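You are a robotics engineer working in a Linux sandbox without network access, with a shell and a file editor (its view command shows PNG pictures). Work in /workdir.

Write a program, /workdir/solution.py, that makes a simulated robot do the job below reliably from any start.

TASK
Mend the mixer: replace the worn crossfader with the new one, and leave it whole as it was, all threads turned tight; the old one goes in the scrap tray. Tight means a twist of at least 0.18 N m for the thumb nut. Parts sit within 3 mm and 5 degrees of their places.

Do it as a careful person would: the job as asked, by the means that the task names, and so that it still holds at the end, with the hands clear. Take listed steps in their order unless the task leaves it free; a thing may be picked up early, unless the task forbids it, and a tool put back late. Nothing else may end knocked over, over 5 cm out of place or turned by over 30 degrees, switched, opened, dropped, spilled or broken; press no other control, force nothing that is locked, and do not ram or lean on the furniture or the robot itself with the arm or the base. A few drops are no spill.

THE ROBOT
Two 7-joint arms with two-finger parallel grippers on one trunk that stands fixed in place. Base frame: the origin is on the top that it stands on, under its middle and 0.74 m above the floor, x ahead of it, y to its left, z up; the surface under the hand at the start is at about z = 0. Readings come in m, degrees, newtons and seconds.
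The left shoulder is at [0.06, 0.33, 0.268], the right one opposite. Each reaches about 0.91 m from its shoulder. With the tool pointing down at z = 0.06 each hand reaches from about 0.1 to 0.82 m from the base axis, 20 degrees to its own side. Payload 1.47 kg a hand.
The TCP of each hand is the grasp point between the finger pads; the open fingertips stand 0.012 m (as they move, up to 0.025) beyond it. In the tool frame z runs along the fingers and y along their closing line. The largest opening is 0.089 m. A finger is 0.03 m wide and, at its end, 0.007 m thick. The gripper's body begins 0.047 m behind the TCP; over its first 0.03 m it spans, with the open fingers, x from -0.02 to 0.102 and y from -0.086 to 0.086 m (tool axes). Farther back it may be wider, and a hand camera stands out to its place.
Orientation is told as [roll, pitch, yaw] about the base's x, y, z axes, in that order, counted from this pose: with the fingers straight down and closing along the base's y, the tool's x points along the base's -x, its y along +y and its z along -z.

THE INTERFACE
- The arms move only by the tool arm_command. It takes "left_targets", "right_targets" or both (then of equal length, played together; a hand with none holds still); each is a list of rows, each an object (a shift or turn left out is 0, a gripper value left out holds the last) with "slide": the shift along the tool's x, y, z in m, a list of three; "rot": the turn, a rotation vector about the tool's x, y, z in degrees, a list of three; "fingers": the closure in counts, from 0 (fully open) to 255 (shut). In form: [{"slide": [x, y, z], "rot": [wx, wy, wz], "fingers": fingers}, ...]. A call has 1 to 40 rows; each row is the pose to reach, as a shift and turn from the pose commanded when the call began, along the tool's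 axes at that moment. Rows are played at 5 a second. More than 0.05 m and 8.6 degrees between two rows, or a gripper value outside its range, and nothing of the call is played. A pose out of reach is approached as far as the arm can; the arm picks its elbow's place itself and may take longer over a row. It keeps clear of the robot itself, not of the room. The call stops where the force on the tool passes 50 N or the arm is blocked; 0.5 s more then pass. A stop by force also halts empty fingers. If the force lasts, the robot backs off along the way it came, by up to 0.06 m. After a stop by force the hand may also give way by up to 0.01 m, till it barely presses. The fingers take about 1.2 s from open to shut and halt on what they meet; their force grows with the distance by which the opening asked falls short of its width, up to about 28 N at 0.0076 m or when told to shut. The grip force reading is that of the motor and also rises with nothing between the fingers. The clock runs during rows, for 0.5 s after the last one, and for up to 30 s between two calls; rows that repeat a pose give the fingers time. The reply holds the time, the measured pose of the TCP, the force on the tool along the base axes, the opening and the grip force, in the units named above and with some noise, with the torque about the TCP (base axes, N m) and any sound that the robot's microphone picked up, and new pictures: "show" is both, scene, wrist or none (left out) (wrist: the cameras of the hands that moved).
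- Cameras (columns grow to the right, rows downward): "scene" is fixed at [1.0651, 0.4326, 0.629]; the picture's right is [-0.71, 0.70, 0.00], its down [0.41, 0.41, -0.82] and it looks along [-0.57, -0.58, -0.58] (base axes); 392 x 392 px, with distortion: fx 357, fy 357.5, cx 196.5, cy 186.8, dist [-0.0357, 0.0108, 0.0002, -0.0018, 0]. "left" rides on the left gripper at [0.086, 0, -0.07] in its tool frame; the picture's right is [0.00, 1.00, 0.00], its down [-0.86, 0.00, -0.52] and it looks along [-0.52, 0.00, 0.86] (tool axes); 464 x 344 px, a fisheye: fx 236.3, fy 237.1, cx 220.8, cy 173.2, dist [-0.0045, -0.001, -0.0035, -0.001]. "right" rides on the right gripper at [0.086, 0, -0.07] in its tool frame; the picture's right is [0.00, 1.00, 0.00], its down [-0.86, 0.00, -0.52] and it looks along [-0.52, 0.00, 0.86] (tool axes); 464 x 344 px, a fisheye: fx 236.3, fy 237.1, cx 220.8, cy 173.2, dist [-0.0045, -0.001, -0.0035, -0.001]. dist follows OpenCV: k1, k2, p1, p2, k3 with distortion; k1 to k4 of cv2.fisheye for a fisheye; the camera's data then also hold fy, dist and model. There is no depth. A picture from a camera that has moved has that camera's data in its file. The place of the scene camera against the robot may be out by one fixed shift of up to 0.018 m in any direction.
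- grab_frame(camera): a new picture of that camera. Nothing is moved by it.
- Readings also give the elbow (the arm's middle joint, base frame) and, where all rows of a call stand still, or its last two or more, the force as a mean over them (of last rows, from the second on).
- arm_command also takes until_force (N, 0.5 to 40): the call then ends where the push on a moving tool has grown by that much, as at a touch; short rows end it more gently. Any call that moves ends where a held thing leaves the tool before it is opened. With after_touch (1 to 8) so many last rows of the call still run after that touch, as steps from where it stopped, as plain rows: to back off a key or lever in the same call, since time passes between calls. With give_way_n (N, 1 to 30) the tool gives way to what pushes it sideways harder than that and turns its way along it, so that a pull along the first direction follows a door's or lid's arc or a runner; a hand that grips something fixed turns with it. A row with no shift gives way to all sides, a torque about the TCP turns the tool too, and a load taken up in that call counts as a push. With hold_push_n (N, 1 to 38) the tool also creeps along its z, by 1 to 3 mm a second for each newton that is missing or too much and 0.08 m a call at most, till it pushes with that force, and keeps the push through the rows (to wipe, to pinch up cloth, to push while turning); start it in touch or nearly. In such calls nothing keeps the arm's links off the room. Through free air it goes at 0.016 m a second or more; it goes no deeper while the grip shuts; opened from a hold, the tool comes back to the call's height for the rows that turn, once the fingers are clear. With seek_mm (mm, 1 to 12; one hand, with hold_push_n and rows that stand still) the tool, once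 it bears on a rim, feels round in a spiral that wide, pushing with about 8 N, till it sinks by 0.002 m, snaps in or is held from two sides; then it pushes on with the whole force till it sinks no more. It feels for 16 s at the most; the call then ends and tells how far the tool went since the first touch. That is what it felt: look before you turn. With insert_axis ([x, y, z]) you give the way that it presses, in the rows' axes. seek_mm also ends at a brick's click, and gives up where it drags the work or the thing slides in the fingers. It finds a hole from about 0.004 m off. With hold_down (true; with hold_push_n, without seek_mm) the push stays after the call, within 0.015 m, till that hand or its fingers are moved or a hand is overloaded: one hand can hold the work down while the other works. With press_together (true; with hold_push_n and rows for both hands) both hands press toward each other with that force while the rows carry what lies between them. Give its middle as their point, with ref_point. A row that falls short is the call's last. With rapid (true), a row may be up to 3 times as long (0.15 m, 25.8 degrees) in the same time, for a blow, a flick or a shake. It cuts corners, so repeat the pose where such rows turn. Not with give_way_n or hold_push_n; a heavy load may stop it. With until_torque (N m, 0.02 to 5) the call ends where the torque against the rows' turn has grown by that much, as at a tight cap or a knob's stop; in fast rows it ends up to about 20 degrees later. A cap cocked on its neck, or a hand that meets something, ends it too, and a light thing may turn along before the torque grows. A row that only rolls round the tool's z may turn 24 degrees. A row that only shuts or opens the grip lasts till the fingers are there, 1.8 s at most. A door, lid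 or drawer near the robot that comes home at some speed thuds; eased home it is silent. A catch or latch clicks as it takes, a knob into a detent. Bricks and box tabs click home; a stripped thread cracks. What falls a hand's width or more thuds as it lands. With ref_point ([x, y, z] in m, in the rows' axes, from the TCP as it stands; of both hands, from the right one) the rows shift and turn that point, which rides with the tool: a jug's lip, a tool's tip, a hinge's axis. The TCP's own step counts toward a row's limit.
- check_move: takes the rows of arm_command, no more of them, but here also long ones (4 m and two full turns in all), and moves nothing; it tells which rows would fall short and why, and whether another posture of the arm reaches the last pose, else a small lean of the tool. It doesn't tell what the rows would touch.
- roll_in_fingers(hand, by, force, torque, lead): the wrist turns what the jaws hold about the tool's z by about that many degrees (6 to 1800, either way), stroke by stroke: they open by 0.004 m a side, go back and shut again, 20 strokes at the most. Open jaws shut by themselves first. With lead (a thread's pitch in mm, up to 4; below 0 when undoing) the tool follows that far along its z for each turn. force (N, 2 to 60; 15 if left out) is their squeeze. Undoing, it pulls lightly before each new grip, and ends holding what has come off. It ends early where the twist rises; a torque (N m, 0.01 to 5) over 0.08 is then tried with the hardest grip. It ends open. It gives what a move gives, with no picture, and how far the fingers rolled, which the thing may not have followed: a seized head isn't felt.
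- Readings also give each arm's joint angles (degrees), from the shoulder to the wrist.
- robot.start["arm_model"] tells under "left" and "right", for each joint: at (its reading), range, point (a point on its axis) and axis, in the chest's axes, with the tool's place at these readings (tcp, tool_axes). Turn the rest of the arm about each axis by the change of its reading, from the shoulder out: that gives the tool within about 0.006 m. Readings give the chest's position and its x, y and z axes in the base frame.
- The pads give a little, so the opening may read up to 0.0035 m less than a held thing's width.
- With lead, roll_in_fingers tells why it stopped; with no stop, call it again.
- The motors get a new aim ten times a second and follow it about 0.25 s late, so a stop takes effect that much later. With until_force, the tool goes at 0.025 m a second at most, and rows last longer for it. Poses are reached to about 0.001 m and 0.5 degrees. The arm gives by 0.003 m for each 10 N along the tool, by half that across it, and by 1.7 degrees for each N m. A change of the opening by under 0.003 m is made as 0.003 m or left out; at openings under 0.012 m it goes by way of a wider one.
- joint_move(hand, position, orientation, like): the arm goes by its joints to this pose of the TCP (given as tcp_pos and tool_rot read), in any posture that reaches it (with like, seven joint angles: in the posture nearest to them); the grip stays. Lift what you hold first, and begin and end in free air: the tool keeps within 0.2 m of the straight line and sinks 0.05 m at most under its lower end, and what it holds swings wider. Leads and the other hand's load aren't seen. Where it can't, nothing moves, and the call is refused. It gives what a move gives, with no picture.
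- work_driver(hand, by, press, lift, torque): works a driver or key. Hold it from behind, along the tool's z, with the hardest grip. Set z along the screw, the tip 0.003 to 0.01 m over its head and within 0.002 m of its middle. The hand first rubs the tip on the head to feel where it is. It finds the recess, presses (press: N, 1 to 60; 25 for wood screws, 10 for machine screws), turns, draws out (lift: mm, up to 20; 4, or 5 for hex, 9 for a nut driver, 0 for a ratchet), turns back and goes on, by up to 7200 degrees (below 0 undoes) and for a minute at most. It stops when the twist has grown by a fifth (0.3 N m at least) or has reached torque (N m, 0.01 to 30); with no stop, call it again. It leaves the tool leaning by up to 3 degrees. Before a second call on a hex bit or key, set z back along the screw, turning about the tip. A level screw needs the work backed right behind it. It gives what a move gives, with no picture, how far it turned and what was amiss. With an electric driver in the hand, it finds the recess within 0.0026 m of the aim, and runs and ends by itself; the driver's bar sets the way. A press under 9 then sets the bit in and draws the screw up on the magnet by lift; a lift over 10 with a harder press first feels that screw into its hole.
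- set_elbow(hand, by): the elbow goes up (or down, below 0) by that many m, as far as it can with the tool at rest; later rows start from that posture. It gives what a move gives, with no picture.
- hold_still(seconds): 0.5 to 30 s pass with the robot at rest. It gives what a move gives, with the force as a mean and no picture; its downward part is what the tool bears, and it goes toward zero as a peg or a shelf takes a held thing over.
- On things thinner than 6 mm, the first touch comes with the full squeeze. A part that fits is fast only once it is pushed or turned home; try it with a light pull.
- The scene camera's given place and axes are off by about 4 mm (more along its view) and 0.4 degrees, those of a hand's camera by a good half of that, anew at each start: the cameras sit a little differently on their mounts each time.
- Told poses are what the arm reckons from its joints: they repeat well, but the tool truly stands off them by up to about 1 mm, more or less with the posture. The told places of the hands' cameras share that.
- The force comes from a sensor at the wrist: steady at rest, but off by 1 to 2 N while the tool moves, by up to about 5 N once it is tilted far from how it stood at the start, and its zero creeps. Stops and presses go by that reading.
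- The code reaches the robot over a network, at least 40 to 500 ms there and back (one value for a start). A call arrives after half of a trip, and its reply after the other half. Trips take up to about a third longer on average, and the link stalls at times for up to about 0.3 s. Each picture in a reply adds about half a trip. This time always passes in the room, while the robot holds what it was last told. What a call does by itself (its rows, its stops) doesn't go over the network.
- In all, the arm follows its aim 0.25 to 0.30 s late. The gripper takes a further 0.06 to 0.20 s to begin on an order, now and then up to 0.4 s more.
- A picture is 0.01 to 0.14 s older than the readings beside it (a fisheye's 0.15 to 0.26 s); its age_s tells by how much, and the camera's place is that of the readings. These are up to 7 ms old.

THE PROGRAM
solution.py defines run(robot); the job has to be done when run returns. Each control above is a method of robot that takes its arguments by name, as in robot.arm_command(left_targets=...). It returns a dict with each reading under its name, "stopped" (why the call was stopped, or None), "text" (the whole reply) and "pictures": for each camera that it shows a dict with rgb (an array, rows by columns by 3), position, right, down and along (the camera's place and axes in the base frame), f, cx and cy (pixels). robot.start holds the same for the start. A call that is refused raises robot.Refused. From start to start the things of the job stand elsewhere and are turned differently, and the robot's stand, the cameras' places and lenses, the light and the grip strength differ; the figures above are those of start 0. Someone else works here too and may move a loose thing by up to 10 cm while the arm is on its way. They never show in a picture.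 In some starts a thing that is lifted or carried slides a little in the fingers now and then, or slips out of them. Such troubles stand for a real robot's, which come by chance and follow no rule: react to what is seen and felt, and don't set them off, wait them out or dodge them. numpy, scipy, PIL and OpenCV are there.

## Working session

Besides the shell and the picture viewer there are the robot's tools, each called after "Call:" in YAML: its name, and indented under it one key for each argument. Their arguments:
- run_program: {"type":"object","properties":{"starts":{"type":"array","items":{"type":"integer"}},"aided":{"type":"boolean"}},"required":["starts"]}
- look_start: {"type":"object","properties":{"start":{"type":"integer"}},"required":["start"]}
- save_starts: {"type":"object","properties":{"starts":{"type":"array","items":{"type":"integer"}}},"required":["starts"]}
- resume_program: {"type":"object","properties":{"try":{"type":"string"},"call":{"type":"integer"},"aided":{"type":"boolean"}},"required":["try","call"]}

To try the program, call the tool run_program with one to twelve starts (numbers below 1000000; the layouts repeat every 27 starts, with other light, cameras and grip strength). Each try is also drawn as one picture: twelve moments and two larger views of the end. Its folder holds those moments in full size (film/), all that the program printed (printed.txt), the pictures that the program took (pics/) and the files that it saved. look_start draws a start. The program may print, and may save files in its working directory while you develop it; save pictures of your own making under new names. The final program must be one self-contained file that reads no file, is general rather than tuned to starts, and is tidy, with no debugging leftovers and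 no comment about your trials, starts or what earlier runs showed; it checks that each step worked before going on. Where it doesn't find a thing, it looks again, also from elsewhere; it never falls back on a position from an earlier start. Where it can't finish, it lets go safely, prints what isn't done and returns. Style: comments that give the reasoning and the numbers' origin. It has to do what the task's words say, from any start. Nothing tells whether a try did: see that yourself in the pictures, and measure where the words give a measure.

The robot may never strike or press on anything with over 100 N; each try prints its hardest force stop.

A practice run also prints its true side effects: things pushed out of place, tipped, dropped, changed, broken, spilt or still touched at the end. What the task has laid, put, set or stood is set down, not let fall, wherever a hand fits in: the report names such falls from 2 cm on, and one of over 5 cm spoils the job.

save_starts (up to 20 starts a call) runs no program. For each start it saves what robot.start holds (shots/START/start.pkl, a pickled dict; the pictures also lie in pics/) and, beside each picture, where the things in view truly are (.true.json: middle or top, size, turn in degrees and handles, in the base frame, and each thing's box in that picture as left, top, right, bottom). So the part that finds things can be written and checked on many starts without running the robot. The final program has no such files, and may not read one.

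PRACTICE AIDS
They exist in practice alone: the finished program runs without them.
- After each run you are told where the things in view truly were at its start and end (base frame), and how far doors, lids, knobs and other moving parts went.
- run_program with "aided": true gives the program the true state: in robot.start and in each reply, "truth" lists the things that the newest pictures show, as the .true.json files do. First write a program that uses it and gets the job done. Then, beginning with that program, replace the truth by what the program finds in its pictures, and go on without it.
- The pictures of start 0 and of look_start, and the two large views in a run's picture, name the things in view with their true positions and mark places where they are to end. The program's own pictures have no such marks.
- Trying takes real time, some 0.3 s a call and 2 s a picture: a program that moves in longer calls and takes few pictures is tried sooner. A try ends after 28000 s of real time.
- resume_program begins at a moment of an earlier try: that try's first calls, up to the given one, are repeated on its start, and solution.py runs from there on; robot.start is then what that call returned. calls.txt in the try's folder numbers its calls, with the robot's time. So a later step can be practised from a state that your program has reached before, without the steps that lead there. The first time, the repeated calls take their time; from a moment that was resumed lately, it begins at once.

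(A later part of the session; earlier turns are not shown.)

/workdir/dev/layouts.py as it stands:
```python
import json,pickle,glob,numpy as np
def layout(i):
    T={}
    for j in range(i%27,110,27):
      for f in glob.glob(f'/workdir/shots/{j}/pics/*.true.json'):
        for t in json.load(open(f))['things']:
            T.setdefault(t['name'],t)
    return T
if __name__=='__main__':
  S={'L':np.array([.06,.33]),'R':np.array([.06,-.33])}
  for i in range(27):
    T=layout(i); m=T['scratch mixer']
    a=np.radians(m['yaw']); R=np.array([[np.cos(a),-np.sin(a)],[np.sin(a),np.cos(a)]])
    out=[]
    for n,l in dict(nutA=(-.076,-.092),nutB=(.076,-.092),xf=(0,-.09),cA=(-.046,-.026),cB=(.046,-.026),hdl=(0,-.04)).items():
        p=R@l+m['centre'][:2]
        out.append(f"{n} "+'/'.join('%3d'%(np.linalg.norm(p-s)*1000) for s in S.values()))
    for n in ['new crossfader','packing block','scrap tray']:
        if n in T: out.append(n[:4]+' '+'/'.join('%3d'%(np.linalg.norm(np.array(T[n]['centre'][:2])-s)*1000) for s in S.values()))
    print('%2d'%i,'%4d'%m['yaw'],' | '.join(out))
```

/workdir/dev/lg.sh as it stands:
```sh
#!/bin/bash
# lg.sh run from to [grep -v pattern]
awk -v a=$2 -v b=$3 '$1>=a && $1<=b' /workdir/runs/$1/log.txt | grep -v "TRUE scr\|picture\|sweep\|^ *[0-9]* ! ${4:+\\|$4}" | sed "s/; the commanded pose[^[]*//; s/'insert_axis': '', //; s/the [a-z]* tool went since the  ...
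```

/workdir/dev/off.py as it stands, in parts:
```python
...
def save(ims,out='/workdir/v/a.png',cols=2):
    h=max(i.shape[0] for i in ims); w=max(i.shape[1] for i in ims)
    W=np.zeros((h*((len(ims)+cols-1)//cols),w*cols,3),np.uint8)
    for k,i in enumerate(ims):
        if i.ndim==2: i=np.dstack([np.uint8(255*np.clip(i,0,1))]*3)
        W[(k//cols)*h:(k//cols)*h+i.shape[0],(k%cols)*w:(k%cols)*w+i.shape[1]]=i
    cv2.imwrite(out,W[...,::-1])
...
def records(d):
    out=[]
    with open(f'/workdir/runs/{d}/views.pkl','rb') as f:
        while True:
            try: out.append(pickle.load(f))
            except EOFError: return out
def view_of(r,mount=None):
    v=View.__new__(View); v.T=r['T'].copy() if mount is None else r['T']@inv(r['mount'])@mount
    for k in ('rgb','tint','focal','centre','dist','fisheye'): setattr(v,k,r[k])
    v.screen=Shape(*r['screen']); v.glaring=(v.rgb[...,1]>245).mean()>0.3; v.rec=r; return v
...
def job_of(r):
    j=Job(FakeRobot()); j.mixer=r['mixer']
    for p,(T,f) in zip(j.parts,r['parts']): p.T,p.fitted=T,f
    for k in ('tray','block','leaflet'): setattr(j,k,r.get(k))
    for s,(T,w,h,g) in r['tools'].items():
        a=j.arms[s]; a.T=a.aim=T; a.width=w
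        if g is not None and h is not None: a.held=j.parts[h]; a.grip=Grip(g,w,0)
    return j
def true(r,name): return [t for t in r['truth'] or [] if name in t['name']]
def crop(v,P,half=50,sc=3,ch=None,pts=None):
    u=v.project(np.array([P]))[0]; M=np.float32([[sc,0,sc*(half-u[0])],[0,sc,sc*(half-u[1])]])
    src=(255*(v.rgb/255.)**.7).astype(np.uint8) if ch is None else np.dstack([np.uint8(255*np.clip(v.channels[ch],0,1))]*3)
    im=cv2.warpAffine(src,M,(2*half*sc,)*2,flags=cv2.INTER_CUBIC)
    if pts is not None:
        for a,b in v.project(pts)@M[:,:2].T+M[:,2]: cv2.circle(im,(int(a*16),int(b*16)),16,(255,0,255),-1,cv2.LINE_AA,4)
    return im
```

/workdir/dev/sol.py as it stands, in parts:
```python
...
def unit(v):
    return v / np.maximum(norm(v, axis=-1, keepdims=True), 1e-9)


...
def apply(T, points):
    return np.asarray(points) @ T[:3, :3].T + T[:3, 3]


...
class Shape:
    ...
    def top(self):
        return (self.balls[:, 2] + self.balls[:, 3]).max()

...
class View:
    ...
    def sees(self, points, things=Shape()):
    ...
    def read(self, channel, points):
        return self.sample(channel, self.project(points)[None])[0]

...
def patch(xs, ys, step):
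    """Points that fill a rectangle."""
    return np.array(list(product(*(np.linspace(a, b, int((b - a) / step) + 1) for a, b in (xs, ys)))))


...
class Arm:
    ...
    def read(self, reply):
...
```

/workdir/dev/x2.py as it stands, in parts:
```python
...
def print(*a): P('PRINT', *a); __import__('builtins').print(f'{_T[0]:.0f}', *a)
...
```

```bash
cd /workdir; W=210 dev/lg.sh 016_start37 1150 1215 | head -50; echo; W=210 dev/lg.sh 016_start51 1070 1130 | head -50
```

```text
1150 #410 r 7r (510.4 -562.3 27.7) (0 -0 164) F(-0.8 -0.3 -0.8) Tz 0.00 w36.0 j7 -15 {'until_force': 6} 
1151 #411 r 1r (510.3 -562.2 27.4) (0 -0 164) F(-0.5 -0.1 -0.6) Tz 0.00 w22.0 j7 -15 
1151 grasped grip(w22 (-0.0 -0.0 18.9) z(0.00 0.00 -1.00))
1152 #412 r 3r (510.3 -561.9 52.6) (0 -0 164) F(-0.4 -0.6 -0.7) Tz 0.00 w22.0 j7 -15 
1152 > offer right function
1159 #413 r 27r (666.9 -54.2 127.2) (-0 0 163) F(-0.4 -0.3 -0.9) Tz 0.01 w22.0 j7 43 
1159 view 38 right
1159 mixer (626.9 -89.4 0.0) yaw 73.3 share 0.55 n 102 
1160 #415 r 1r (665.5 -53.4 117.9) (-0 0 163) F(-0.5 -0.5 -0.9) Tz 0.00 w22.0 j7 44 
1161 #416 r 1r (665.2 -52.2 119.9) (0 -0 163) F(-0.3 -0.2 -0.6) Tz -0.01 w22.0 j7 44 
1162 #417 r 7r (665.2 -52.1 111.4) (0 -0 163) F(-0.3 -0.1 -0.8) Tz 0.00 w22.0 j7 44 {'until_force': 3.5} row 5: TOUCH
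1170 #418 r 5r (664.8 -52.1 105.2) (-1 1 164) F(0.0 -0.1 -0.5) Tz 0.02 w22.0 j7 43 {'hold_push_n': 30, 'seek_mm': 4} row 5: SANK[('went', [-0.0008, -0.0004, -0.0012]), ('heard', 'snap')]
1172 #419 r 1r (664.8 -52.1 105.1) (-1 1 164) F(-0.1 -0.4 -0.5) Tz 0.00 w36.4 j7 43 
1173 #420 r 3r (663.8 -52.9 135.3) (-1 1 164) F(-0.6 -0.6 -1.1) Tz 0.00 w36.4 j7 43 
1173 > push_on channel fader cap
1173 > fetch channel fader cap function
1173 > find channel fader cap right (530.1 -498.7 28.3) yaw -15.7 up (0.00 0.00 -1.00)
1177 #421 r 15r (478.3 -484.5 83.1) (-0 0 164) F(-0.7 -0.2 -0.8) Tz 0.00 w36.4 j7 -6 
1177 view 39 right
1177 recognise channel fader cap 1 starts 1.12 (529.8 -499.8 8.5) yaw 75.8
1177 TRUE channel fader cap (531 -499 9) 74.0 0
1177 TRUE channel fader cap (667 -52 86) 74.0 0
1177 > grasp right grip(w22 (0.0 0.0 19.8) z(0.00 0.00 -1.00)) channel fader cap
1179 #423 r 4r (529.6 -499.8 60.6) (-0 0 166) F(-0.1 -0.5 -0.9) Tz 0.01 w36.4 j7 -9 
1181 #424 r 7r (529.5 -500.0 26.8) (-0 0 166) F(-0.3 -0.3 -0.8) Tz 0.02 w36.4 j7 -10 {'until_force': 6} 
1182 #425 r 1r (529.5 -499.9 26.7) (-0 0 166) F(-0.2 -0.6 -0.7) Tz 0.01 w22.0 j7 -10 
1182 grasped grip(w22 (0.0 0.3 18.2) z(0.00 0.00 -1.00))
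1184 #426 r 3r (529.0 -499.6 51.5) (-0 0 166) F(-0.3 -0.3 -1.3) Tz 0.00 w22.0 j7 -9 
1184 > offer right function
1188 #427 r 18r (638.2 -141.0 125.9) (-0 0 163) F(-0.7 -0.5 -1.9) Tz 0.00 w22.0 j7 36 
1188 view 40 right
1188 mixer (627.8 -89.2 0.0) yaw 73.2 share 0.64 n 101 
1189 #429 r 1r (638.5 -140.8 118.9) (-0 0 163) F(0.0 0.1 -1.1) Tz -0.01 w22.0 j7 36 
1191 #430 r 7r (639.2 -140.5 105.7) (-0 0 163) F(-0.4 -0.7 -0.1) Tz 0.00 w22.0 j7 36 {'until_force': 3.5} row 7: TOUCH
1199 #431 r 5r (638.8 -140.7 105.8) (-1 1 164) F(-0.8 -0.2 0.9) Tz -0.01 w22.0 j7 35 {'hold_push_n': 30, 'seek_mm': 4} row 5: SANK[('went', [-0.0007, -0.0003, 0.0002])]
1201 #432 r 5r (638.7 -140.4 104.3) (-2 1 164) F(-5.0 -1.6 24.3) Tz 0.01 w22.0 j7 35 {'hold_push_n': 30, 'give_way_n': 2} [('heard', 'snap')]
1202 #433 r 1r (638.6 -140.6 103.9) (-1 1 164) F(-0.4 -0.4 -0.5) Tz 0.01 w36.4 j7 35 
1204 #434 r 3r (632.3 -142.9 114.4) (-1 0 164) F(-0.4 -0.6 -0.7) Tz 0.00 w36.4 j7 35 
1204 > push_on crossfader cap
1204 > fetch crossfader cap function
1204 > find crossfader cap right (552.2 -449.1 28.1) yaw -15.6 up (0.00 0.00 -1.00)
1207 #435 r 10r (505.1 -428.8 99.2) (0 0 165) F(-5.3 11.1 23.1) Tz 0.09 w36.4 j7 2 
1209 #436 r 1r (505.3 -428.8 99.1) (-0 0 165) F(-5.8 11.9 23.2) Tz 0.04 w36.4 j7 1 
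1209 view 41 right
1209 recognise crossfader cap 1 starts 0.00 None
1209 TRUE crossfader cap (498 -525 9) 176.0 0
1209 recognise crossfader cap 1 starts 0.00 None
1209 TRUE crossfader cap (498 -525 9) 176.0 0
1211 #438 r 8r (500.1 -428.7 113.2) (-0 -0 165) F(0.2 1.7 -0.9) Tz -0.01 w36.4 j7 1 row 1: the held thing left the tool
1211 PRINT Trying again: the right hand was stopped on its way

1073 #376 l 16r (478.5 91.3 84.7) (-0 0 127) F(-0.2 -0.1 0.2) Tz 0.00 w27.3 j7 -22 
1073 view 35 left
1073 recognise channel fader cap 1 starts 1.09 (509.9 49.4 8.5) yaw 37.4
1073 TRUE channel fader cap (511 48 9) 37.0 0
1073 TRUE channel fader cap (700 158 86) 36.0 0
1073 > grasp left grip(w22 (0.0 0.0 19.8) z(0.00 0.00 -1.00)) channel fader cap
1075 #378 l 4r (510.0 49.2 61.3) (-0 0 127) F(-0.4 0.4 -0.3) Tz 0.00 w27.3 j7 -18 
1076 #379 l 1r (510.1 49.2 61.6) (-0 0 127) F(-0.3 0.4 -0.1) Tz -0.01 w35.3 j7 -18 
1079 #380 l 7r (510.3 49.0 27.4) (-0 0 127) F(-0.2 0.2 -0.1) Tz 0.00 w35.3 j7 -17 {'until_force': 6} 
1080 #381 l 1r (510.1 49.1 27.1) (-0 0 127) F(-0.3 0.2 0.0) Tz 0.00 w22.0 j7 -17 
1080 grasped grip(w22 (-0.0 -0.4 18.6) z(0.00 0.00 -1.00))
1082 #382 l 3r (510.1 49.3 53.0) (-0 0 127) F(-0.1 0.2 -0.2) Tz -0.01 w22.0 j7 -18 
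1082 > offer left function
1084 #383 l 9r (625.6 103.0 126.9) (-0 0 126) F(-0.3 0.2 0.0) Tz -0.01 w22.0 j7 -30 
1084 view 36 left
1084 mixer (647.2 152.4 0.0) yaw 36.2 share 0.70 n 117 
1085 #385 l 1r (625.7 103.7 118.3) (-0 0 126) F(-0.1 0.2 -0.1) Tz 0.00 w22.0 j7 -30 
1086 #386 l 1r (625.2 103.7 119.5) (0 -0 126) F(-0.1 0.3 -0.2) Tz 0.00 w22.0 j7 -30 
1088 #387 l 7r (625.8 104.0 105.9) (0 -0 126) F(-0.3 0.4 0.5) Tz -0.01 w22.0 j7 -30 {'until_force': 3.5} row 7: TOUCH
1097 #388 l 5r (624.6 103.9 106.0) (-2 1 126) F(-0.1 0.4 1.3) Tz -0.01 w22.0 j7 -29 {'hold_push_n': 30, 'seek_mm': 4} row 5: SANK[('went', [-0.0011, -0.0001, 0.0002])]
1099 #389 l 5r (624.3 104.2 104.7) (-2 1 126) F(-3.2 1.9 24.7) Tz -0.04 w22.0 j7 -29 {'hold_push_n': 30, 'give_way_n': 2} [('heard', 'snap')]
1101 #390 l 1r (624.3 104.2 104.6) (-2 1 126) F(0.1 0.1 -0.2) Tz -0.01 w36.3 j7 -29 
1102 #391 l 3r (618.5 106.1 115.9) (-2 0 126) F(-0.1 0.2 -0.2) Tz -0.01 w36.3 j7 -29 
1102 > push_on crossfader cap
1102 > fetch crossfader cap function
1102 > find crossfader cap left (550.7 0.5 28.1) yaw -68.5 up (0.00 0.00 -1.00)
1105 #392 l 5r (533.2 51.0 100.3) (-1 1 121) F(-1.4 -0.5 1.7) Tz 0.00 w52.4 j7 -25 row 5: the force on the tool passed its limit at 50 N (the readings are from after the stop); the commanded po [('stops so far'
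1105 PRINT Trying again: the left hand was stopped on its way
1105 > recover
1106 #393 l 1r (533.8 51.9 100.3) (-2 1 121) F(-2.6 0.2 0.4) Tz 0.05 w66.3 j7 -25 [('stops so far', '1, the hardest at 50 N')]
1108 #394 l 3r (533.1 51.6 129.3) (-1 0 121) F(0.0 0.2 -0.3) Tz 0.00 w66.3 j7 -25 [('stops so far', '1, the hardest at 50 N')]
1108 > push_on crossfader cap
1108 > fetch crossfader cap function
1108 > find crossfader cap left (550.7 0.5 28.1) yaw -68.5 up (0.00 0.00 -1.00)
1110 #395 l 5r (518.4 40.0 93.0) (-1 0 135) F(2.2 4.6 12.3) Tz -0.02 w71.6 j7 -9 [('stops so far', '1, the hardest at 50 N')]
1111 #396 l 1r (518.5 40.0 92.7) (-0 0 135) F(1.5 4.7 12.9) Tz 0.05 w71.6 j7 -10 [('stops so far', '1, the hardest at 50 N')]
1111 view 37 left
1111 recognise crossfader cap 1 starts 0.00 None
1111 TRUE crossfader cap (496 -20 9) 12.0 0
1111 recognise crossfader cap 1 starts 0.00 None
1111 TRUE crossfader cap (496 -20 9) 12.0 0
1115 #398 l 8r (566.1 -33.8 243.7) (0 -0 112) F(-0.1 0.3 -0.4) Tz -0.01 w66.3 j7 -29 [('stops so far', '1, the hardest at 50 N')]
1115 view 38 left
1121 #400 l 19r (341.8 499.3 379.7) (-0 -0 180) F(0.1 0.1 -0.3) Tz 0.00 w66.3 j7 -21 [('stops so far', '1, the hardest at 50 N')]
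1127 #401 r 22r (600.2 -51.0 85.8) (1 -0 90) F(-0.2 -1.0 2.5) Tz 0.04 w88.7 j7 125 row 22: the force on the tool passed its limit at 50 N (the readings are from after the stop); the commanded p [('stops so far'
1127 PRINT Trying again: the right hand was stopped on its way
1127 > recover
1128 #402 r 1r (600.2 -51.0 85.8) (1 -0 90) F(-0.1 -0.9 2.5) Tz 0.04 w88.7 j7 125 [('stops so far', '2, the hardest at 50 N')]
1129 #403 r 3r (600.3 -52.2 115.0) (1 0 90) F(0.4 -0.3 0.1) Tz 0.03 w88.7 j7 125 [('stops so far', '2, the hardest at 50 N')]
1129 > push_on crossfader cap
```

```bash
cd /workdir && grep -h -A9 "> find new" runs/016_start30/log.txt | grep -v "#\|TRUE" | head -24 | cut -c1-200; grep -h -A9 "> find new" runs/016_start39/log.txt | grep -v "#\|TRUE" | head -24 | cut -c1-200; cat > v/t8.py <<'E'
import sys; sys.path.insert(0,'/workdir/dev')
from off import *
ims=[]
name=sys.argv[1]
for a in sys.argv[2:]:
    d,ks=a.split(':'); R=records(d)
    for k in ks.split(','):
        r=R[int(k)]; v=view_of(r); t=true(r,name)[0]; P=np.multiply(t['centre'],1000); j=job_of(r); part=[p for p in j.parts if p.name==t['name']][0]
        h=75 if part.half[0]>20 else 37
        ims+=[crop(v,P,h,150//h),crop(v,P,h,150//h,ch=part.colour)]
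save(ims,cols=4)
E
```

```text
 650 > find new crossfader right (800.0 -16.6 33.7) yaw 15.0 up (0.53 0.00 -0.85)
 665       view 27 right
 665       recognise new crossfader 0 starts 0.00 None
 665       sweep blue 0.26 (760 -6 0) 152; 0.22 (758 -34 0) 72;
--
 713 > find new crossfader right (800.0 -16.6 33.7) yaw 15.0 up (0.53 0.00 -0.85)
 716       view 35 right
 716       recognise new crossfader 0 starts 0.00 None
 716       sweep blue 0.30 (772 -22 0) 104; 0.23 (800 -20 0) 0;
 716       sweep blue 0.20 (744 46 75) 144; 0.18 (752 -66 75) 160;
 716       sweep blue 0.22 (744 48 46) 144; 0.21 (804 -8 46) 16;
--
 767 > find new crossfader right (800.0 -16.6 33.7) yaw 15.0 up (0.53 0.00 -0.85)
 780       view 44 right
 780       recognise new crossfader 0 starts 0.00 None
 780       sweep blue 0.32 (772 -22 0) 104; 0.22 (774 6 0) 80;
--
 833 > find new crossfader right (800.0 -16.6 33.7) yaw 15.0 up (0.53 0.00 -0.85)
 845       view 53 right
 845       recognise new crossfader 0 starts 0.00 None
 845       sweep blue 0.32 (772 -22 0) 104; 0.23 (800 -22 0) 0;
 845       sweep blue 0.20 (766 -20 75) 16; 0.20 (744 46 75) 144;
--
 898 > find new crossfader right (800.0 -16.6 33.7) yaw 15.0 up (0.53 0.00 -0.85)
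 582 > find new crossfader right (766.5 -118.5 26.8) yaw -45.0 up (0.41 -0.00 -0.91)
 596       view 24 right
 596       recognise new crossfader 0 starts 0.00 None
 596       sweep blue 0.36 (750 -124 0) 96; 0.27 (754 -164 0) 96;
 596       sweep blue 0.25 (726 -104 75) 16; 0.23 (742 -76 75) 72;
--
 644 > find new crossfader right (766.5 -118.5 26.8) yaw -45.0 up (0.41 -0.00 -0.91)
 654       view 33 right
 654       recognise new crossfader 0 starts 0.00 None
 654       sweep blue 0.30 (756 -140 0) 32; 0.24 (758 -168 0) 112;
 654       sweep blue 0.16 (708 -74 75) 40; 0.16 (778 -128 75) 24;
 654       sweep blue 0.21 (760 -148 46) 104; 0.20 (744 -120 46) 120;
--
 691 > find new crossfader right (766.5 -118.5 26.8) yaw -45.0 up (0.41 -0.00 -0.91)
 701       view 41 right
 701       recognise new crossfader 0 starts 0.00 None
 701       sweep blue 0.30 (756 -138 0) 32; 0.26 (758 -166 0) 112;
 701       sweep blue 0.16 (778 -128 75) 24; 0.16 (708 -74 75) 40;
 701       sweep blue 0.22 (778 -126 46) 32; 0.20 (744 -120 46) 120;
--
 742 > find new crossfader right (766.5 -118.5 26.8) yaw -45.0 up (0.41 -0.00 -0.91)
 752       view 49 right
 752       recognise new crossfader 0 starts 0.00 None
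 752       sweep blue 0.30 (756 -140 0) 32; 0.24 (752 -170 0) 96;
```

```bash
cd /workdir && python3 v/t8.py "new cross" 016_start30:27,28,35 016_start39:24,25,33 && grep -c . runs/016_start30/log.txt && W=160 dev/lg.sh 016_start30 650 712 "#" | head -30; grep -A4 "view 28" runs/016_start30/log.txt | cut -c1-150
```

```text
841
 650 > push_on new crossfader
 650 > fetch new crossfader function
 650 > find new crossfader right (800.0 -16.6 33.7) yaw 15.0 up (0.53 0.00 -0.85)
 665 view 27 right
 665 recognise new crossfader 0 starts 0.00 None
 665 TRUE new crossfader (799 -5 9) -168.0 90
 665 recognise new crossfader 0 starts 0.00 None
 665 TRUE new crossfader (799 -5 9) -168.0 90
 668 view 28 right
 668 > overview
 675 view 29 left
 686 view 30 right
 686 view 31 scene
 698 view 32 right
 698 recognise new crossfader 0 starts 0.00 None
 698 TRUE new crossfader (799 -5 9) -168.0 90
 698 recognise new crossfader 0 starts 0.00 None
 698 TRUE new crossfader (799 -5 9) -168.0 90
 705 view 33 right
 705 recognise new crossfader 0 starts 0.00 None
 705 TRUE new crossfader (799 -5 9) -168.0 90
 705 recognise new crossfader 0 starts 0.00 None
 705 TRUE new crossfader (799 -5 9) -168.0 90
 710 view 34 right
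 710 recognise new crossfader 0 starts 0.00 None
 710 TRUE new crossfader (799 -5 9) -168.0 90
 710 recognise new crossfader 0 starts 0.00 None
 710 TRUE new crossfader (799 -5 9) -168.0 90
 710 PRINT Trying again: the new crossfader is not to be found
 710 > recover
 668       view 28 right
 668       sweep blue 0.25 (750 -156 0) 32; 0.25 (788 10 0) 160;
 668       sweep blue 0.29 (796 6 75) 136; 0.27 (798 -22 75) 56;
 668       sweep blue 0.29 (792 6 46) 144; 0.27 (798 -24 46) 56;
 668 > overview
```

View /workdir/v/a.png

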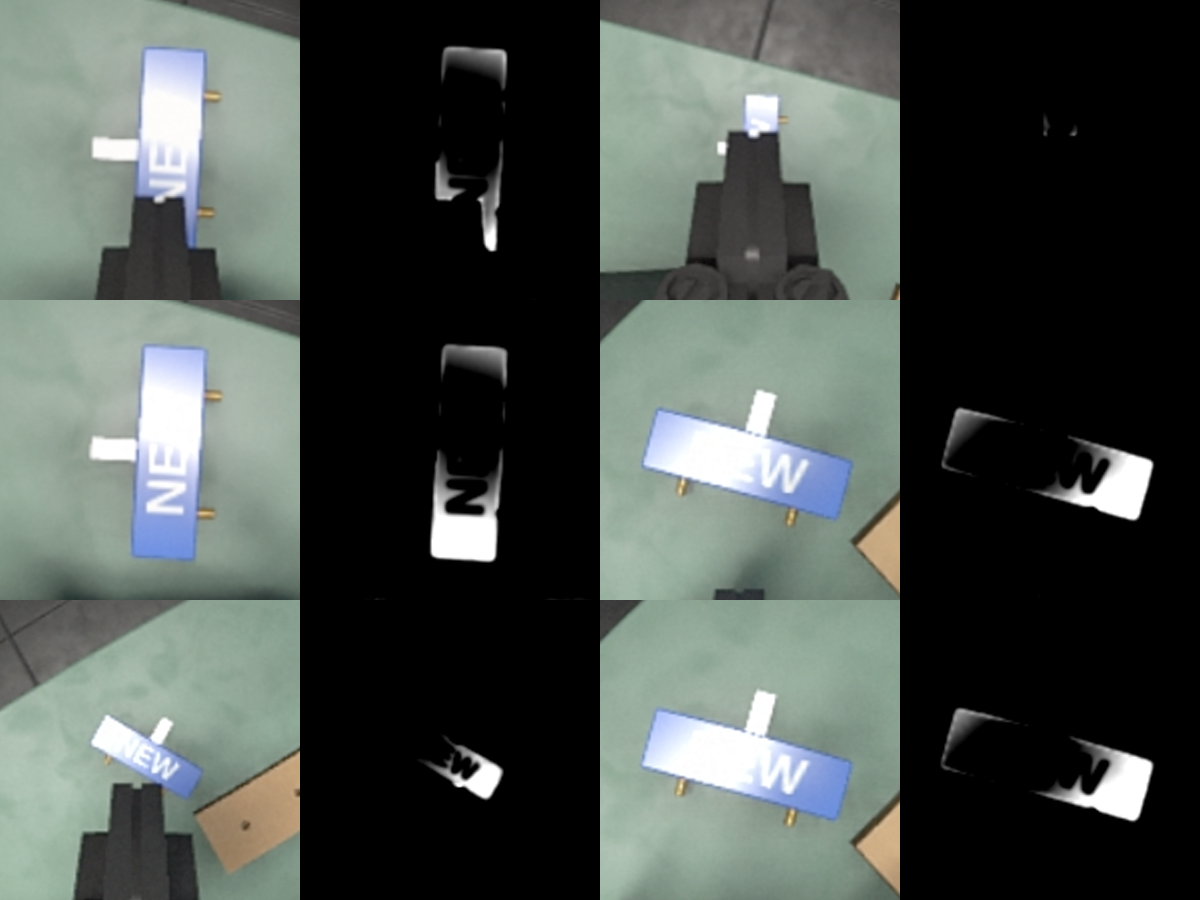

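```bash
cd /workdir && cat > v/t9.py <<'E'
import sys; sys.path.insert(0,'/workdir/dev')
from off import *
for d in sorted(glob.glob('runs/016*')):
    d=d[5:]; out=[]
    for k,r in enumerate(records(d)[:14]):
        if r['cam']=='scene' or r['mixer'] is None: continue
        v=view_of(r); P=apply(r['mixer'],np.c_[patch((-95,95),(-130,8),4),np.full(len(patch((-95,95),(-130,8),4)),75)])
        P=P[v.sees(P)]; s=v.read('shade',P); ray=unit(P-v.T[:3,3]); a=np.degrees(np.arccos(-ray[:,2]))
        out.append(np.c_[np.degrees(ray[:,:2]/-ray[:,2:]),s,a])
    o=np.vstack(out); top=o[o[:,2]>np.percentile(o[:,2],96)]
    print(d,'glare at',top[:,:2].mean(0).round(0),top[:,:2].std(0).round(0),'shade by angle',[round(float(np.percentile(o[(o[:,3]>=a)&(o[:,3]<a+5),2],85)),2) if ((o[:,3]>=a)&(o[:,3]<a+5)).any() else None for a in range(0,40,5)])
E
python3 v/t9.py
```

```text
016_start29 glare at [6. 4.] [7. 9.] shade by angle [0.7, 0.69, 0.69, 0.69, 0.65, 0.56, 0.5, 0.47]
016_start30 glare at [7. 6.] [9. 7.] shade by angle [0.75, 0.75, 0.75, 0.74, 0.69, 0.61, 0.54, 0.46]
016_start31 glare at [7. 1.] [8. 9.] shade by angle [0.73, 0.72, 0.69, 0.68, 0.65, 0.57, 0.46, 0.4]
016_start32 glare at [7. 4.] [7. 7.] shade by angle [0.91, 0.91, 0.85, 0.79, 0.78, 0.72, 0.54, 0.46]
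016_start37 glare at [-0.  4.] [ 9. 12.] shade by angle [0.67, 0.67, 0.66, 0.66, 0.62, 0.55, 0.43, 0.37]
016_start39 glare at [7. 1.] [ 8. 11.] shade by angle [0.75, 0.74, 0.74, 0.72, 0.63, 0.59, 0.47, 0.41]
016_start45 glare at [10.  3.] [7. 5.] shade by angle [0.89, 0.88, 0.86, 0.85, 0.81, 0.6, 0.49, 0.42]
016_start47 glare at [5. 0.] [ 6. 10.] shade by angle [0.68, 0.68, 0.67, 0.66, 0.64, 0.54, 0.4, 0.33]
016_start50 glare at [ 9. -1.] [6. 8.] shade by angle [0.92, 0.91, 0.91, 0.89, 0.77, 0.64, 0.51, 0.41]
016_start51 glare at [6. 1.] [7. 6.] shade by angle [0.87, 0.86, 0.84, 0.83, 0.73, 0.59, 0.43, 0.37]
016_start52 glare at [-12.  -1.] [ 8. 10.] shade by angle [0.82, 0.74, 0.74, 0.74, 0.71, 0.7, 0.62, 0.58]
016_start54 glare at [4. 2.] [7. 8.] shade by angle [1.03, 0.98, 0.92, 0.9, 0.83, 0.63, 0.48, 0.4]
```

```bash
cd /workdir && for s in 30 47 54; do echo == $s; grep -A9 "grasp [a-z]* grip.* worn" runs/016_start$s/log.txt | grep "give_way\|grasped\|stops so" | sed 's/; the commanded[^[]*//' | cut -c1-220 | head -14; done; echo; W=200 dev/lg.sh 016_start31 574 590
```

```text
== 30
 563       grasped grip(w18 (-0.2 0.0 20.4) z(0.00 0.00 -1.00))
 565     #219 l 6r (634.4 57.5 79.1) (2 -2 112) F(7.3 -2.4 -18.6) Tz 0.00 w18.0 j7 -55 {'give_way_n': 2}  
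 567     #220 l 6r (636.4 57.3 80.9) (5 -5 112) F(-3.0 -0.6 -27.1) Tz -0.05 w18.3 j7 -54 {'give_way_n': 2}  
 570     #221 l 6r (637.9 56.4 82.4) (4 -5 112) F(0.9 -2.3 -8.5) Tz -0.11 w18.3 j7 -54 {'give_way_n': 2} row 6: the arm was blocked[('stops so far', 1)]
 572     #222 l 6r (635.9 56.7 89.1) (3 -6 112) F(-0.5 -0.4 -18.8) Tz 0.03 w18.3 j7 -54 {'give_way_n': 2}  [('stops so far', 1)]
 576     #223 l 16r (640.4 52.0 73.4) (3 -4 112) F(-3.7 0.5 -0.4) Tz 0.17 w18.0 j7 -55  row 16: the force on the tool passed its limit at 63 N (the readings are from after the stop)[('heard', 'pop'), ('stops so far', '2,
 617     #246 l 1r (634.5 58.7 111.2) (-0 0 112) F(0.0 0.4 -0.5) Tz 0.01 w32.5 j7 -50   [('stops so far', '2, the hardest at 63 N')]
 620     #247 l 7r (634.6 58.4 77.1) (-0 0 112) F(0.0 0.4 -0.3) Tz 0.01 w32.5 j7 -56 {'until_force': 6}  [('stops so far', '2, the hardest at 63 N')]
 621     #248 l 1r (635.2 58.7 77.1) (-0 0 112) F(2.1 1.7 -0.2) Tz -0.04 w18.0 j7 -56   [('stops so far', '2, the hardest at 63 N')]
 621       grasped grip(w18 (-0.0 0.0 20.1) z(0.00 0.00 -1.00))
 623     #249 l 6r (635.4 58.8 91.6) (0 0 112) F(0.0 0.4 -0.8) Tz 0.00 w18.0 j7 -56 {'give_way_n': 2}  [('stops so far', '2, the hardest at 63 N')]
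 625     #250 l 3r (635.6 58.7 120.3) (0 -0 112) F(0.0 0.3 -0.8) Tz 0.00 w18.0 j7 -55   [('stops so far', '2, the hardest at 63 N')]
 627     #251 r 6r (532.8 -10.4 124.6) (20 0 -97) F(0.7 -0.6 -0.2) Tz -0.01 w0.0 j7 -41   [('stops so far', '2, the hardest at 63 N')]
 632     #252 r 22r (337.7 -499.6 379.6) (0 0 180) F(0.4 -0.5 0.7) Tz -0.03 w0.0 j7 2   [('stops so far', '2, the hardest at 63 N')]
== 47
 573       grasped grip(w18 (-0.5 0.0 20.1) z(0.00 0.00 -1.00))
 575     #199 l 6r (695.1 102.6 78.3) (-3 -1 -142) F(4.5 -2.0 -16.2) Tz 0.00 w18.0 j7 60 {'give_way_n': 2}  
 577     #200 l 6r (695.6 102.4 79.3) (-4 -2 -142) F(2.8 0.3 -20.7) Tz -0.03 w18.4 j7 60 {'give_way_n': 2}  
 580     #201 l 6r (696.6 102.1 80.4) (-4 -3 -142) F(-3.0 2.6 -6.6) Tz -0.01 w18.4 j7 60 {'give_way_n': 2} row 6: the arm was blocked[('stops so far', 1)]
 582     #202 l 6r (695.6 103.5 85.3) (-3 -3 -142) F(-1.9 2.1 -17.7) Tz 0.04 w18.4 j7 59 {'give_way_n': 2}  [('stops so far', 1)]
 586     #203 l 16r (704.9 97.4 72.5) (-1 -1 -142) F(-15.9 4.9 41.5) Tz 0.02 w17.6 j7 62   [('heard', 'pop'), ('stops so far', 1)]
== 54
 473       grasped grip(w18 (0.2 0.0 19.4) z(0.00 0.00 -1.00))
 475     #199 l 6r (652.4 167.6 78.2) (2 -2 144) F(4.5 -0.4 -18.0) Tz -0.02 w17.9 j7 -17 {'give_way_n': 2}  
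 477     #200 l 6r (655.0 167.7 79.9) (4 -6 144) F(0.0 0.2 -28.1) Tz -0.13 w18.2 j7 -18 {'give_way_n': 2}  
 479     #201 l 6r (657.8 166.3 80.9) (4 -7 143) F(2.5 -1.6 -7.9) Tz -0.16 w18.2 j7 -18 {'give_way_n': 2} row 6: the arm was blocked[('stops so far', 1)]
 481     #202 l 6r (655.3 166.0 86.7) (3 -7 144) F(-0.9 -2.2 -18.1) Tz 0.13 w18.2 j7 -17 {'give_way_n': 2}  [('stops so far', 1)]
 484     #203 l 16r (659.9 164.0 73.7) (3 -6 144) F(-5.8 0.8 -2.6) Tz 0.01 w17.9 j7 -17  row 16: the force on the tool passed its limit at 55 N (the readings are from after the stop)[('stops so far', '2, the hardest at 5
 529     #225 l 1r (652.7 166.2 110.6) (0 0 144) F(-0.2 0.0 -0.2) Tz -0.01 w32.0 j7 -16   [('stops so far', '2, the hardest at 55 N')]
 531     #226 l 7r (652.2 165.9 76.3) (0 0 144) F(-0.2 0.0 0.1) Tz 0.00 w32.0 j7 -16 {'until_force': 6}  [('stops so far', '2, the hardest at 55 N')]
 532     #227 l 1r (653.1 167.2 77.2) (-0 0 144) F(1.7 2.0 0.3) Tz -0.01 w17.9 j7 -16   [('stops so far', '2, the hardest at 55 N')]
 532       grasped grip(w18 (-0.2 0.0 20.2) z(0.00 0.00 -1.00))
 534     #228 l 6r (654.7 167.7 78.5) (2 -2 144) F(7.3 -1.0 -19.4) Tz 0.00 w17.9 j7 -17 {'give_way_n': 2}  [('stops so far', '2, the hardest at 55 N')]
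 536     #229 l 6r (658.1 167.7 80.3) (4 -6 143) F(-1.0 1.8 -27.1) Tz -0.11 w18.2 j7 -18 {'give_way_n': 2}  [('stops so far', '2, the hardest at 55 N')]
 538     #230 l 6r (660.2 166.8 81.1) (4 -6 143) F(1.8 -1.5 -7.0) Tz -0.16 w18.2 j7 -18 {'give_way_n': 2} row 6: the arm was blocked[('stops so far', '3, the hardest at 55 N')]
 540     #231 l 6r (658.4 166.0 87.8) (3 -7 143) F(-0.1 -2.2 -18.6) Tz -0.05 w18.2 j7 -17 {'give_way_n': 2}  [('stops so far', '3, the hardest at 55 N')]

 574 #212 l 6r (690.4 74.1 122.6) (0 0 -152) F(0.0 -0.2 -1.8) Tz 0.01 w9.9 j7 51 {'give_way_n': 2} 
 576 #213 l 6r (689.9 73.9 137.8) (0 0 -152) F(0.0 -0.3 -1.5) Tz 0.01 w9.9 j7 51 {'give_way_n': 2} 
 578 #214 l 6r (690.3 74.7 152.8) (0 0 -151) F(0.2 0.0 -1.4) Tz 0.01 w9.9 j7 51 {'give_way_n': 2} 
 580 #215 l 6r (690.6 73.8 167.8) (0 0 -152) F(0.3 0.1 -1.8) Tz 0.00 w9.9 j7 51 {'give_way_n': 2} 
 584 #216 l 16r (690.5 74.4 108.8) (0 0 -151) F(-0.3 0.0 0.9) Tz 0.06 w9.9 j7 51 
 585 #217 l 1r (690.4 74.4 107.7) (0 0 -151) F(0.3 -0.1 0.3) Tz 0.01 w24.5 j7 51 
 586 #218 l 3r (690.3 74.4 137.3) (0 0 -151) F(0.2 -0.2 0.5) Tz 0.01 w24.5 j7 51 
 586 PRINT Trying again: the fader plate does not come off
 586 > recover
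 588 #219 l 1r (690.4 74.4 137.5) (0 0 -151) F(0.1 0.0 0.3) Tz 0.01 w38.4 j7 51 
 589 #220 l 3r (690.5 74.0 168.2) (0 0 -151) F(-0.1 -0.1 0.2) Tz 0.01 w38.4 j7 51 
 589 > put_aside fader plate
 589 > pull_off fader plate
 589 > locate_mixer left (690.7 74.5 108.2) yaw 28.6 up (0.00 0.00 -1.00)
```

```bash
cd /workdir && for s in 29 31 32 37 39 45 50 51 54; do echo == $s; grep -A9 "grasp [a-z]* grip(w18.* worn" runs/016_start$s/log.txt | grep "give_way" | sed 's/; the commanded[^[]*//' | cut -c1-160 | tail -3; done; W=170 dev/lg.sh 016_start54 455 600 | grep " r [0-9]\|hold_down\|mixer\|pop" | head -50; grep -n "pop" runs/014_start0/log.txt | cut -c1-200
```

```text
== 29
 522     #193 l 6r (653.3 223.8 78.0) (-5 -0 -120) F(3.7 -0.8 -17.6) Tz 0.01 w18.4 j7 66 {'give_way_n': 2}  
 524     #194 l 6r (654.6 227.6 81.3) (-8 -2 -119) F(-2.9 4.2 -27.9) Tz 0.03 w19.2 j7 66 {'give_way_n': 2}  
 526     #195 l 6r (665.1 223.4 120.4) (-5 -3 -120) F(0.0 0.2 0.1) Tz 0.00 w18.1 j7 65 {'give_way_n': 2}  [('heard', 'pop')]
== 31
 646     #255 l 6r (737.2 101.3 80.0) (3 7 119) F(6.3 -0.2 -14.1) Tz 0.03 w18.0 j7 -42 {'give_way_n': 2}  
 648     #256 l 6r (743.8 99.4 116.5) (3 7 119) F(-0.1 0.2 -1.0) Tz 0.01 w18.3 j7 -42 {'give_way_n': 2}  [('heard', 'pop')]
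== 32
 479     #196 l 6r (630.1 246.5 92.4) (2 -3 139) F(-0.7 -0.3 -0.4) Tz -0.02 w18.0 j7 -31 {'give_way_n': 2}  [('heard', 'pop')]
== 37
 597     #221 r 6r (716.2 -115.5 77.5) (-3 -1 -106) F(5.5 0.9 -17.7) Tz 0.03 w18.0 j7 -56 {'give_way_n': 2}  
 599     #222 r 6r (716.7 -115.3 79.3) (-4 -2 -106) F(-2.1 -1.3 -18.6) Tz -0.01 w18.4 j7 -56 {'give_way_n': 2}  
 601     #223 r 6r (722.1 -113.6 121.7) (-2 -0 -106) F(0.2 -0.2 -1.7) Tz -0.01 w18.0 j7 -56 {'give_way_n': 2}  [('heard', 'pop')]
== 39
 554     #204 l 6r (670.1 64.4 79.2) (3 0 68) F(6.0 -2.0 -16.2) Tz 0.00 w17.9 j7 -84 {'give_way_n': 2}  
 556     #205 l 6r (675.0 62.9 105.7) (3 0 68) F(0.1 -0.2 -0.9) Tz 0.00 w17.9 j7 -84 {'give_way_n': 2}  [('heard', 'pop')]
== 45
 470     #198 l 6r (665.7 164.0 91.2) (3 -0 80) F(0.3 -0.1 -0.1) Tz -0.03 w17.9 j7 -86 {'give_way_n': 2}  [('heard', 'pop')]
== 50
 468     #194 l 6r (661.8 243.3 92.1) (4 -2 121) F(0.3 0.5 0.1) Tz 0.00 w18.1 j7 -52 {'give_way_n': 2}  [('heard', 'pop')]
== 51
 558     #206 l 6r (704.2 77.9 92.5) (-3 -2 -144) F(-0.6 0.1 -0.1) Tz 0.01 w18.0 j7 54 {'give_way_n': 2}  [('heard', 'pop')]
== 54
 538     #230 l 6r (660.2 166.8 81.1) (4 -6 143) F(1.8 -1.5 -7.0) Tz -0.16 w18.2 j7 -18 {'give_way_n': 2} row 6: the arm was blocked[('stops so far', '3, the ha
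 540     #231 l 6r (658.4 166.0 87.8) (3 -7 143) F(-0.1 -2.2 -18.6) Tz -0.05 w18.2 j7 -17 {'give_way_n': 2}  [('stops so far', '3, the hardest at 55 N')]
 593     #258 l 6r (658.1 166.1 91.0) (2 -2 144) F(0.1 0.2 -0.6) Tz -0.01 w17.9 j7 -17 {'give_way_n': 2}  [('heard', 'pop'), ('stops so far', '4, the hardest at
 456 #184 r 22r (582.4 63.1 130.5) (-20 -0 -172) F(0.2 0.0 -0.5) Tz -0.01 w0.0 j7 22 
 459 #185 r 13r (582.8 63.8 99.5) (-20 -0 -172) F(-0.2 -0.2 0.6) Tz -0.02 w0.0 j7 22 {'until_force': 4} row 11: TOUCH
 460 #186 r 3r (583.4 64.3 99.4) (-20 0 -172) F(-1.7 -2.6 9.2) Tz -0.01 w0.0 j7 22 
 462 #187 r 3r (583.8 64.5 99.4) (-21 0 -172) F(-6.4 -6.2 17.9) Tz -0.03 w0.0 j7 22 
 463 #188 r 2r (584.0 64.5 99.5) (-21 0 -172) F(-6.9 -6.4 23.1) Tz 0.01 w0.0 j7 22 
 463 #189 r 1r (584.2 64.6 99.5) (-21 0 -172) F(-8.3 -7.8 26.1) Tz 0.06 w0.0 j7 22 
 468 mixer (597.3 92.6 0.0) yaw 144.4 share 0.62 n 84 
 492 #208 r 6r (587.0 67.3 142.2) (-21 0 -172) F(0.2 -0.1 -0.5) Tz -0.03 w0.0 j7 22 [('stops so far', '2, the hardest at 55 N')]
 498 #209 r 22r (340.0 -502.2 378.4) (-0 0 -180) F(0.3 -0.2 -0.6) Tz 0.00 w0.0 j7 -29 [('stops so far', '2, the hardest at 55 N')]
 498 > locate_mixer left (658.8 165.0 76.0) yaw -35.9 up (0.04 0.05 -1.00)
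 500 mixer (599.2 93.3 0.0) yaw 144.0 share 0.73 n 182 
 500 > hold_down right (585.6 64.6 99.7) yaw 7.5 up (-0.00 -0.34 -0.94)
 511 #213 r 22r (585.7 64.3 130.1) (-20 0 -172) F(0.1 0.3 0.1) Tz -0.02 w0.0 j7 23 [('stops so far', '2, the hardest at 55 N')]
 514 #214 r 13r (585.8 63.6 99.2) (-20 0 -172) F(-0.3 -0.4 0.3) Tz -0.04 w0.0 j7 23 {'until_force': 4} row 12: TOUCH[('stops so far', '2, the hardest at 55 N')]
 516 #215 r 3r (586.3 64.0 99.2) (-20 0 -172) F(-4.7 -4.2 10.2) Tz -0.02 w0.0 j7 22 [('stops so far', '2, the hardest at 55 N')]
 517 #216 r 3r (586.5 64.2 99.3) (-20 0 -172) F(-6.0 -6.3 18.0) Tz 0.02 w0.0 j7 22 [('stops so far', '2, the hardest at 55 N')]
 518 #217 r 2r (586.6 64.2 99.3) (-20 0 -172) F(-8.9 -8.9 24.5) Tz 0.05 w0.0 j7 22 [('stops so far', '2, the hardest at 55 N')]
 519 #218 r 1r (586.7 64.2 99.3) (-20 0 -172) F(-10.5 -10.3 26.6) Tz 0.18 w0.0 j7 22 [('stops so far', '2, the hardest at 55 N')]
 528 mixer (599.2 93.4 0.0) yaw 144.0 share 0.64 n 89 
 551 #237 r 6r (589.4 65.8 143.8) (-21 0 -172) F(0.2 0.0 -0.2) Tz -0.02 w0.0 j7 23 [('stops so far', '4, the hardest at 57 N')]
 556 #238 r 22r (341.8 -502.3 378.3) (-0 -0 -180) F(0.3 -0.5 -0.8) Tz -0.01 w0.0 j7 -29 [('stops so far', '4, the hardest at 57 N')]
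 556 > locate_mixer left (660.8 166.1 75.6) yaw -36.2 up (0.03 0.05 -1.00)
 560 mixer (602.0 94.2 0.0) yaw 143.4 share 0.67 n 167 
 560 > hold_down right (588.2 65.7 99.7) yaw 7.5 up (-0.00 -0.34 -0.94)
 570 #242 r 22r (590.0 64.5 127.5) (-20 -0 -173) F(0.0 -0.1 -0.6) Tz -0.02 w0.0 j7 24 [('stops so far', '4, the hardest at 57 N')]
 571 #243 r 1r (588.7 66.3 129.6) (-20 0 -173) F(0.2 0.0 -0.5) Tz -0.01 w0.0 j7 24 [('stops so far', '4, the hardest at 57 N')]
 574 #244 r 13r (588.4 65.8 99.4) (-20 0 -173) F(-0.2 -0.5 0.5) Tz -0.02 w0.0 j7 23 {'until_force': 4} row 12: TOUCH[('stops so far', '4, the hardest at 57 N')]
 575 #245 r 3r (588.9 66.1 99.4) (-20 0 -172) F(-4.4 -4.3 10.9) Tz 0.08 w0.0 j7 23 [('stops so far', '4, the hardest at 57 N')]
 576 #246 r 2r (589.4 66.4 99.3) (-20 0 -172) F(-6.2 -5.6 18.1) Tz 0.05 w0.0 j7 23 [('stops so far', '4, the hardest at 57 N')]
 577 #247 r 2r (589.5 66.4 99.3) (-20 0 -172) F(-10.2 -9.1 25.1) Tz 0.16 w0.0 j7 23 [('stops so far', '4, the hardest at 57 N')]
 578 #248 r 1r (589.7 66.5 99.3) (-21 0 -172) F(-10.5 -9.4 26.4) Tz 0.15 w0.0 j7 23 [('stops so far', '4, the hardest at 57 N')]
 585 mixer (601.7 94.2 0.0) yaw 143.5 share 0.66 n 88 
 593 #258 l 6r (658.1 166.1 91.0) (2 -2 144) F(0.1 0.2 -0.6) Tz -0.01 w17.9 j7 -17 {'give_way_n': 2} [('heard', 'pop'), ('stops so far', '4, the hardest at 57 N')]
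 596 #260 r 6r (589.8 66.9 124.4) (-20 0 -172) F(0.2 0.0 -0.4) Tz -0.01 w0.0 j7 23 [('stops so far', '4, the hardest at 57 N')]
87: 102     #42 l 8r (655.4 166.6 130.9) (2 -3 144) F(-0.3 -0.1 0.0) Tz -0.01 w22.0 j7 -12 {'give_way_n': 2}  [('heard', 'pop')]
124: 152     #65 l 9r (654.1 87.2 129.9) (1 -2 144) F(-0.1 0.3 -0.1) Tz 0.01 w14.0 j7 -6 {'give_way_n': 2}  [('heard', 'pop')]
161: 204     #88 l 9r (580.2 140.2 129.5) (1 -3 144) F(0.1 0.3 0.0) Tz 0.01 w14.0 j7 -8 {'give_way_n': 2}  [('heard', 'pop')]
360: 530     #213 l 9r (654.0 166.5 101.0) (3 -3 144) F(0.0 0.1 -0.4) Tz 0.01 w18.0 j7 -18 {'give_way_n': 2}  [('heard', 'pop')]
```

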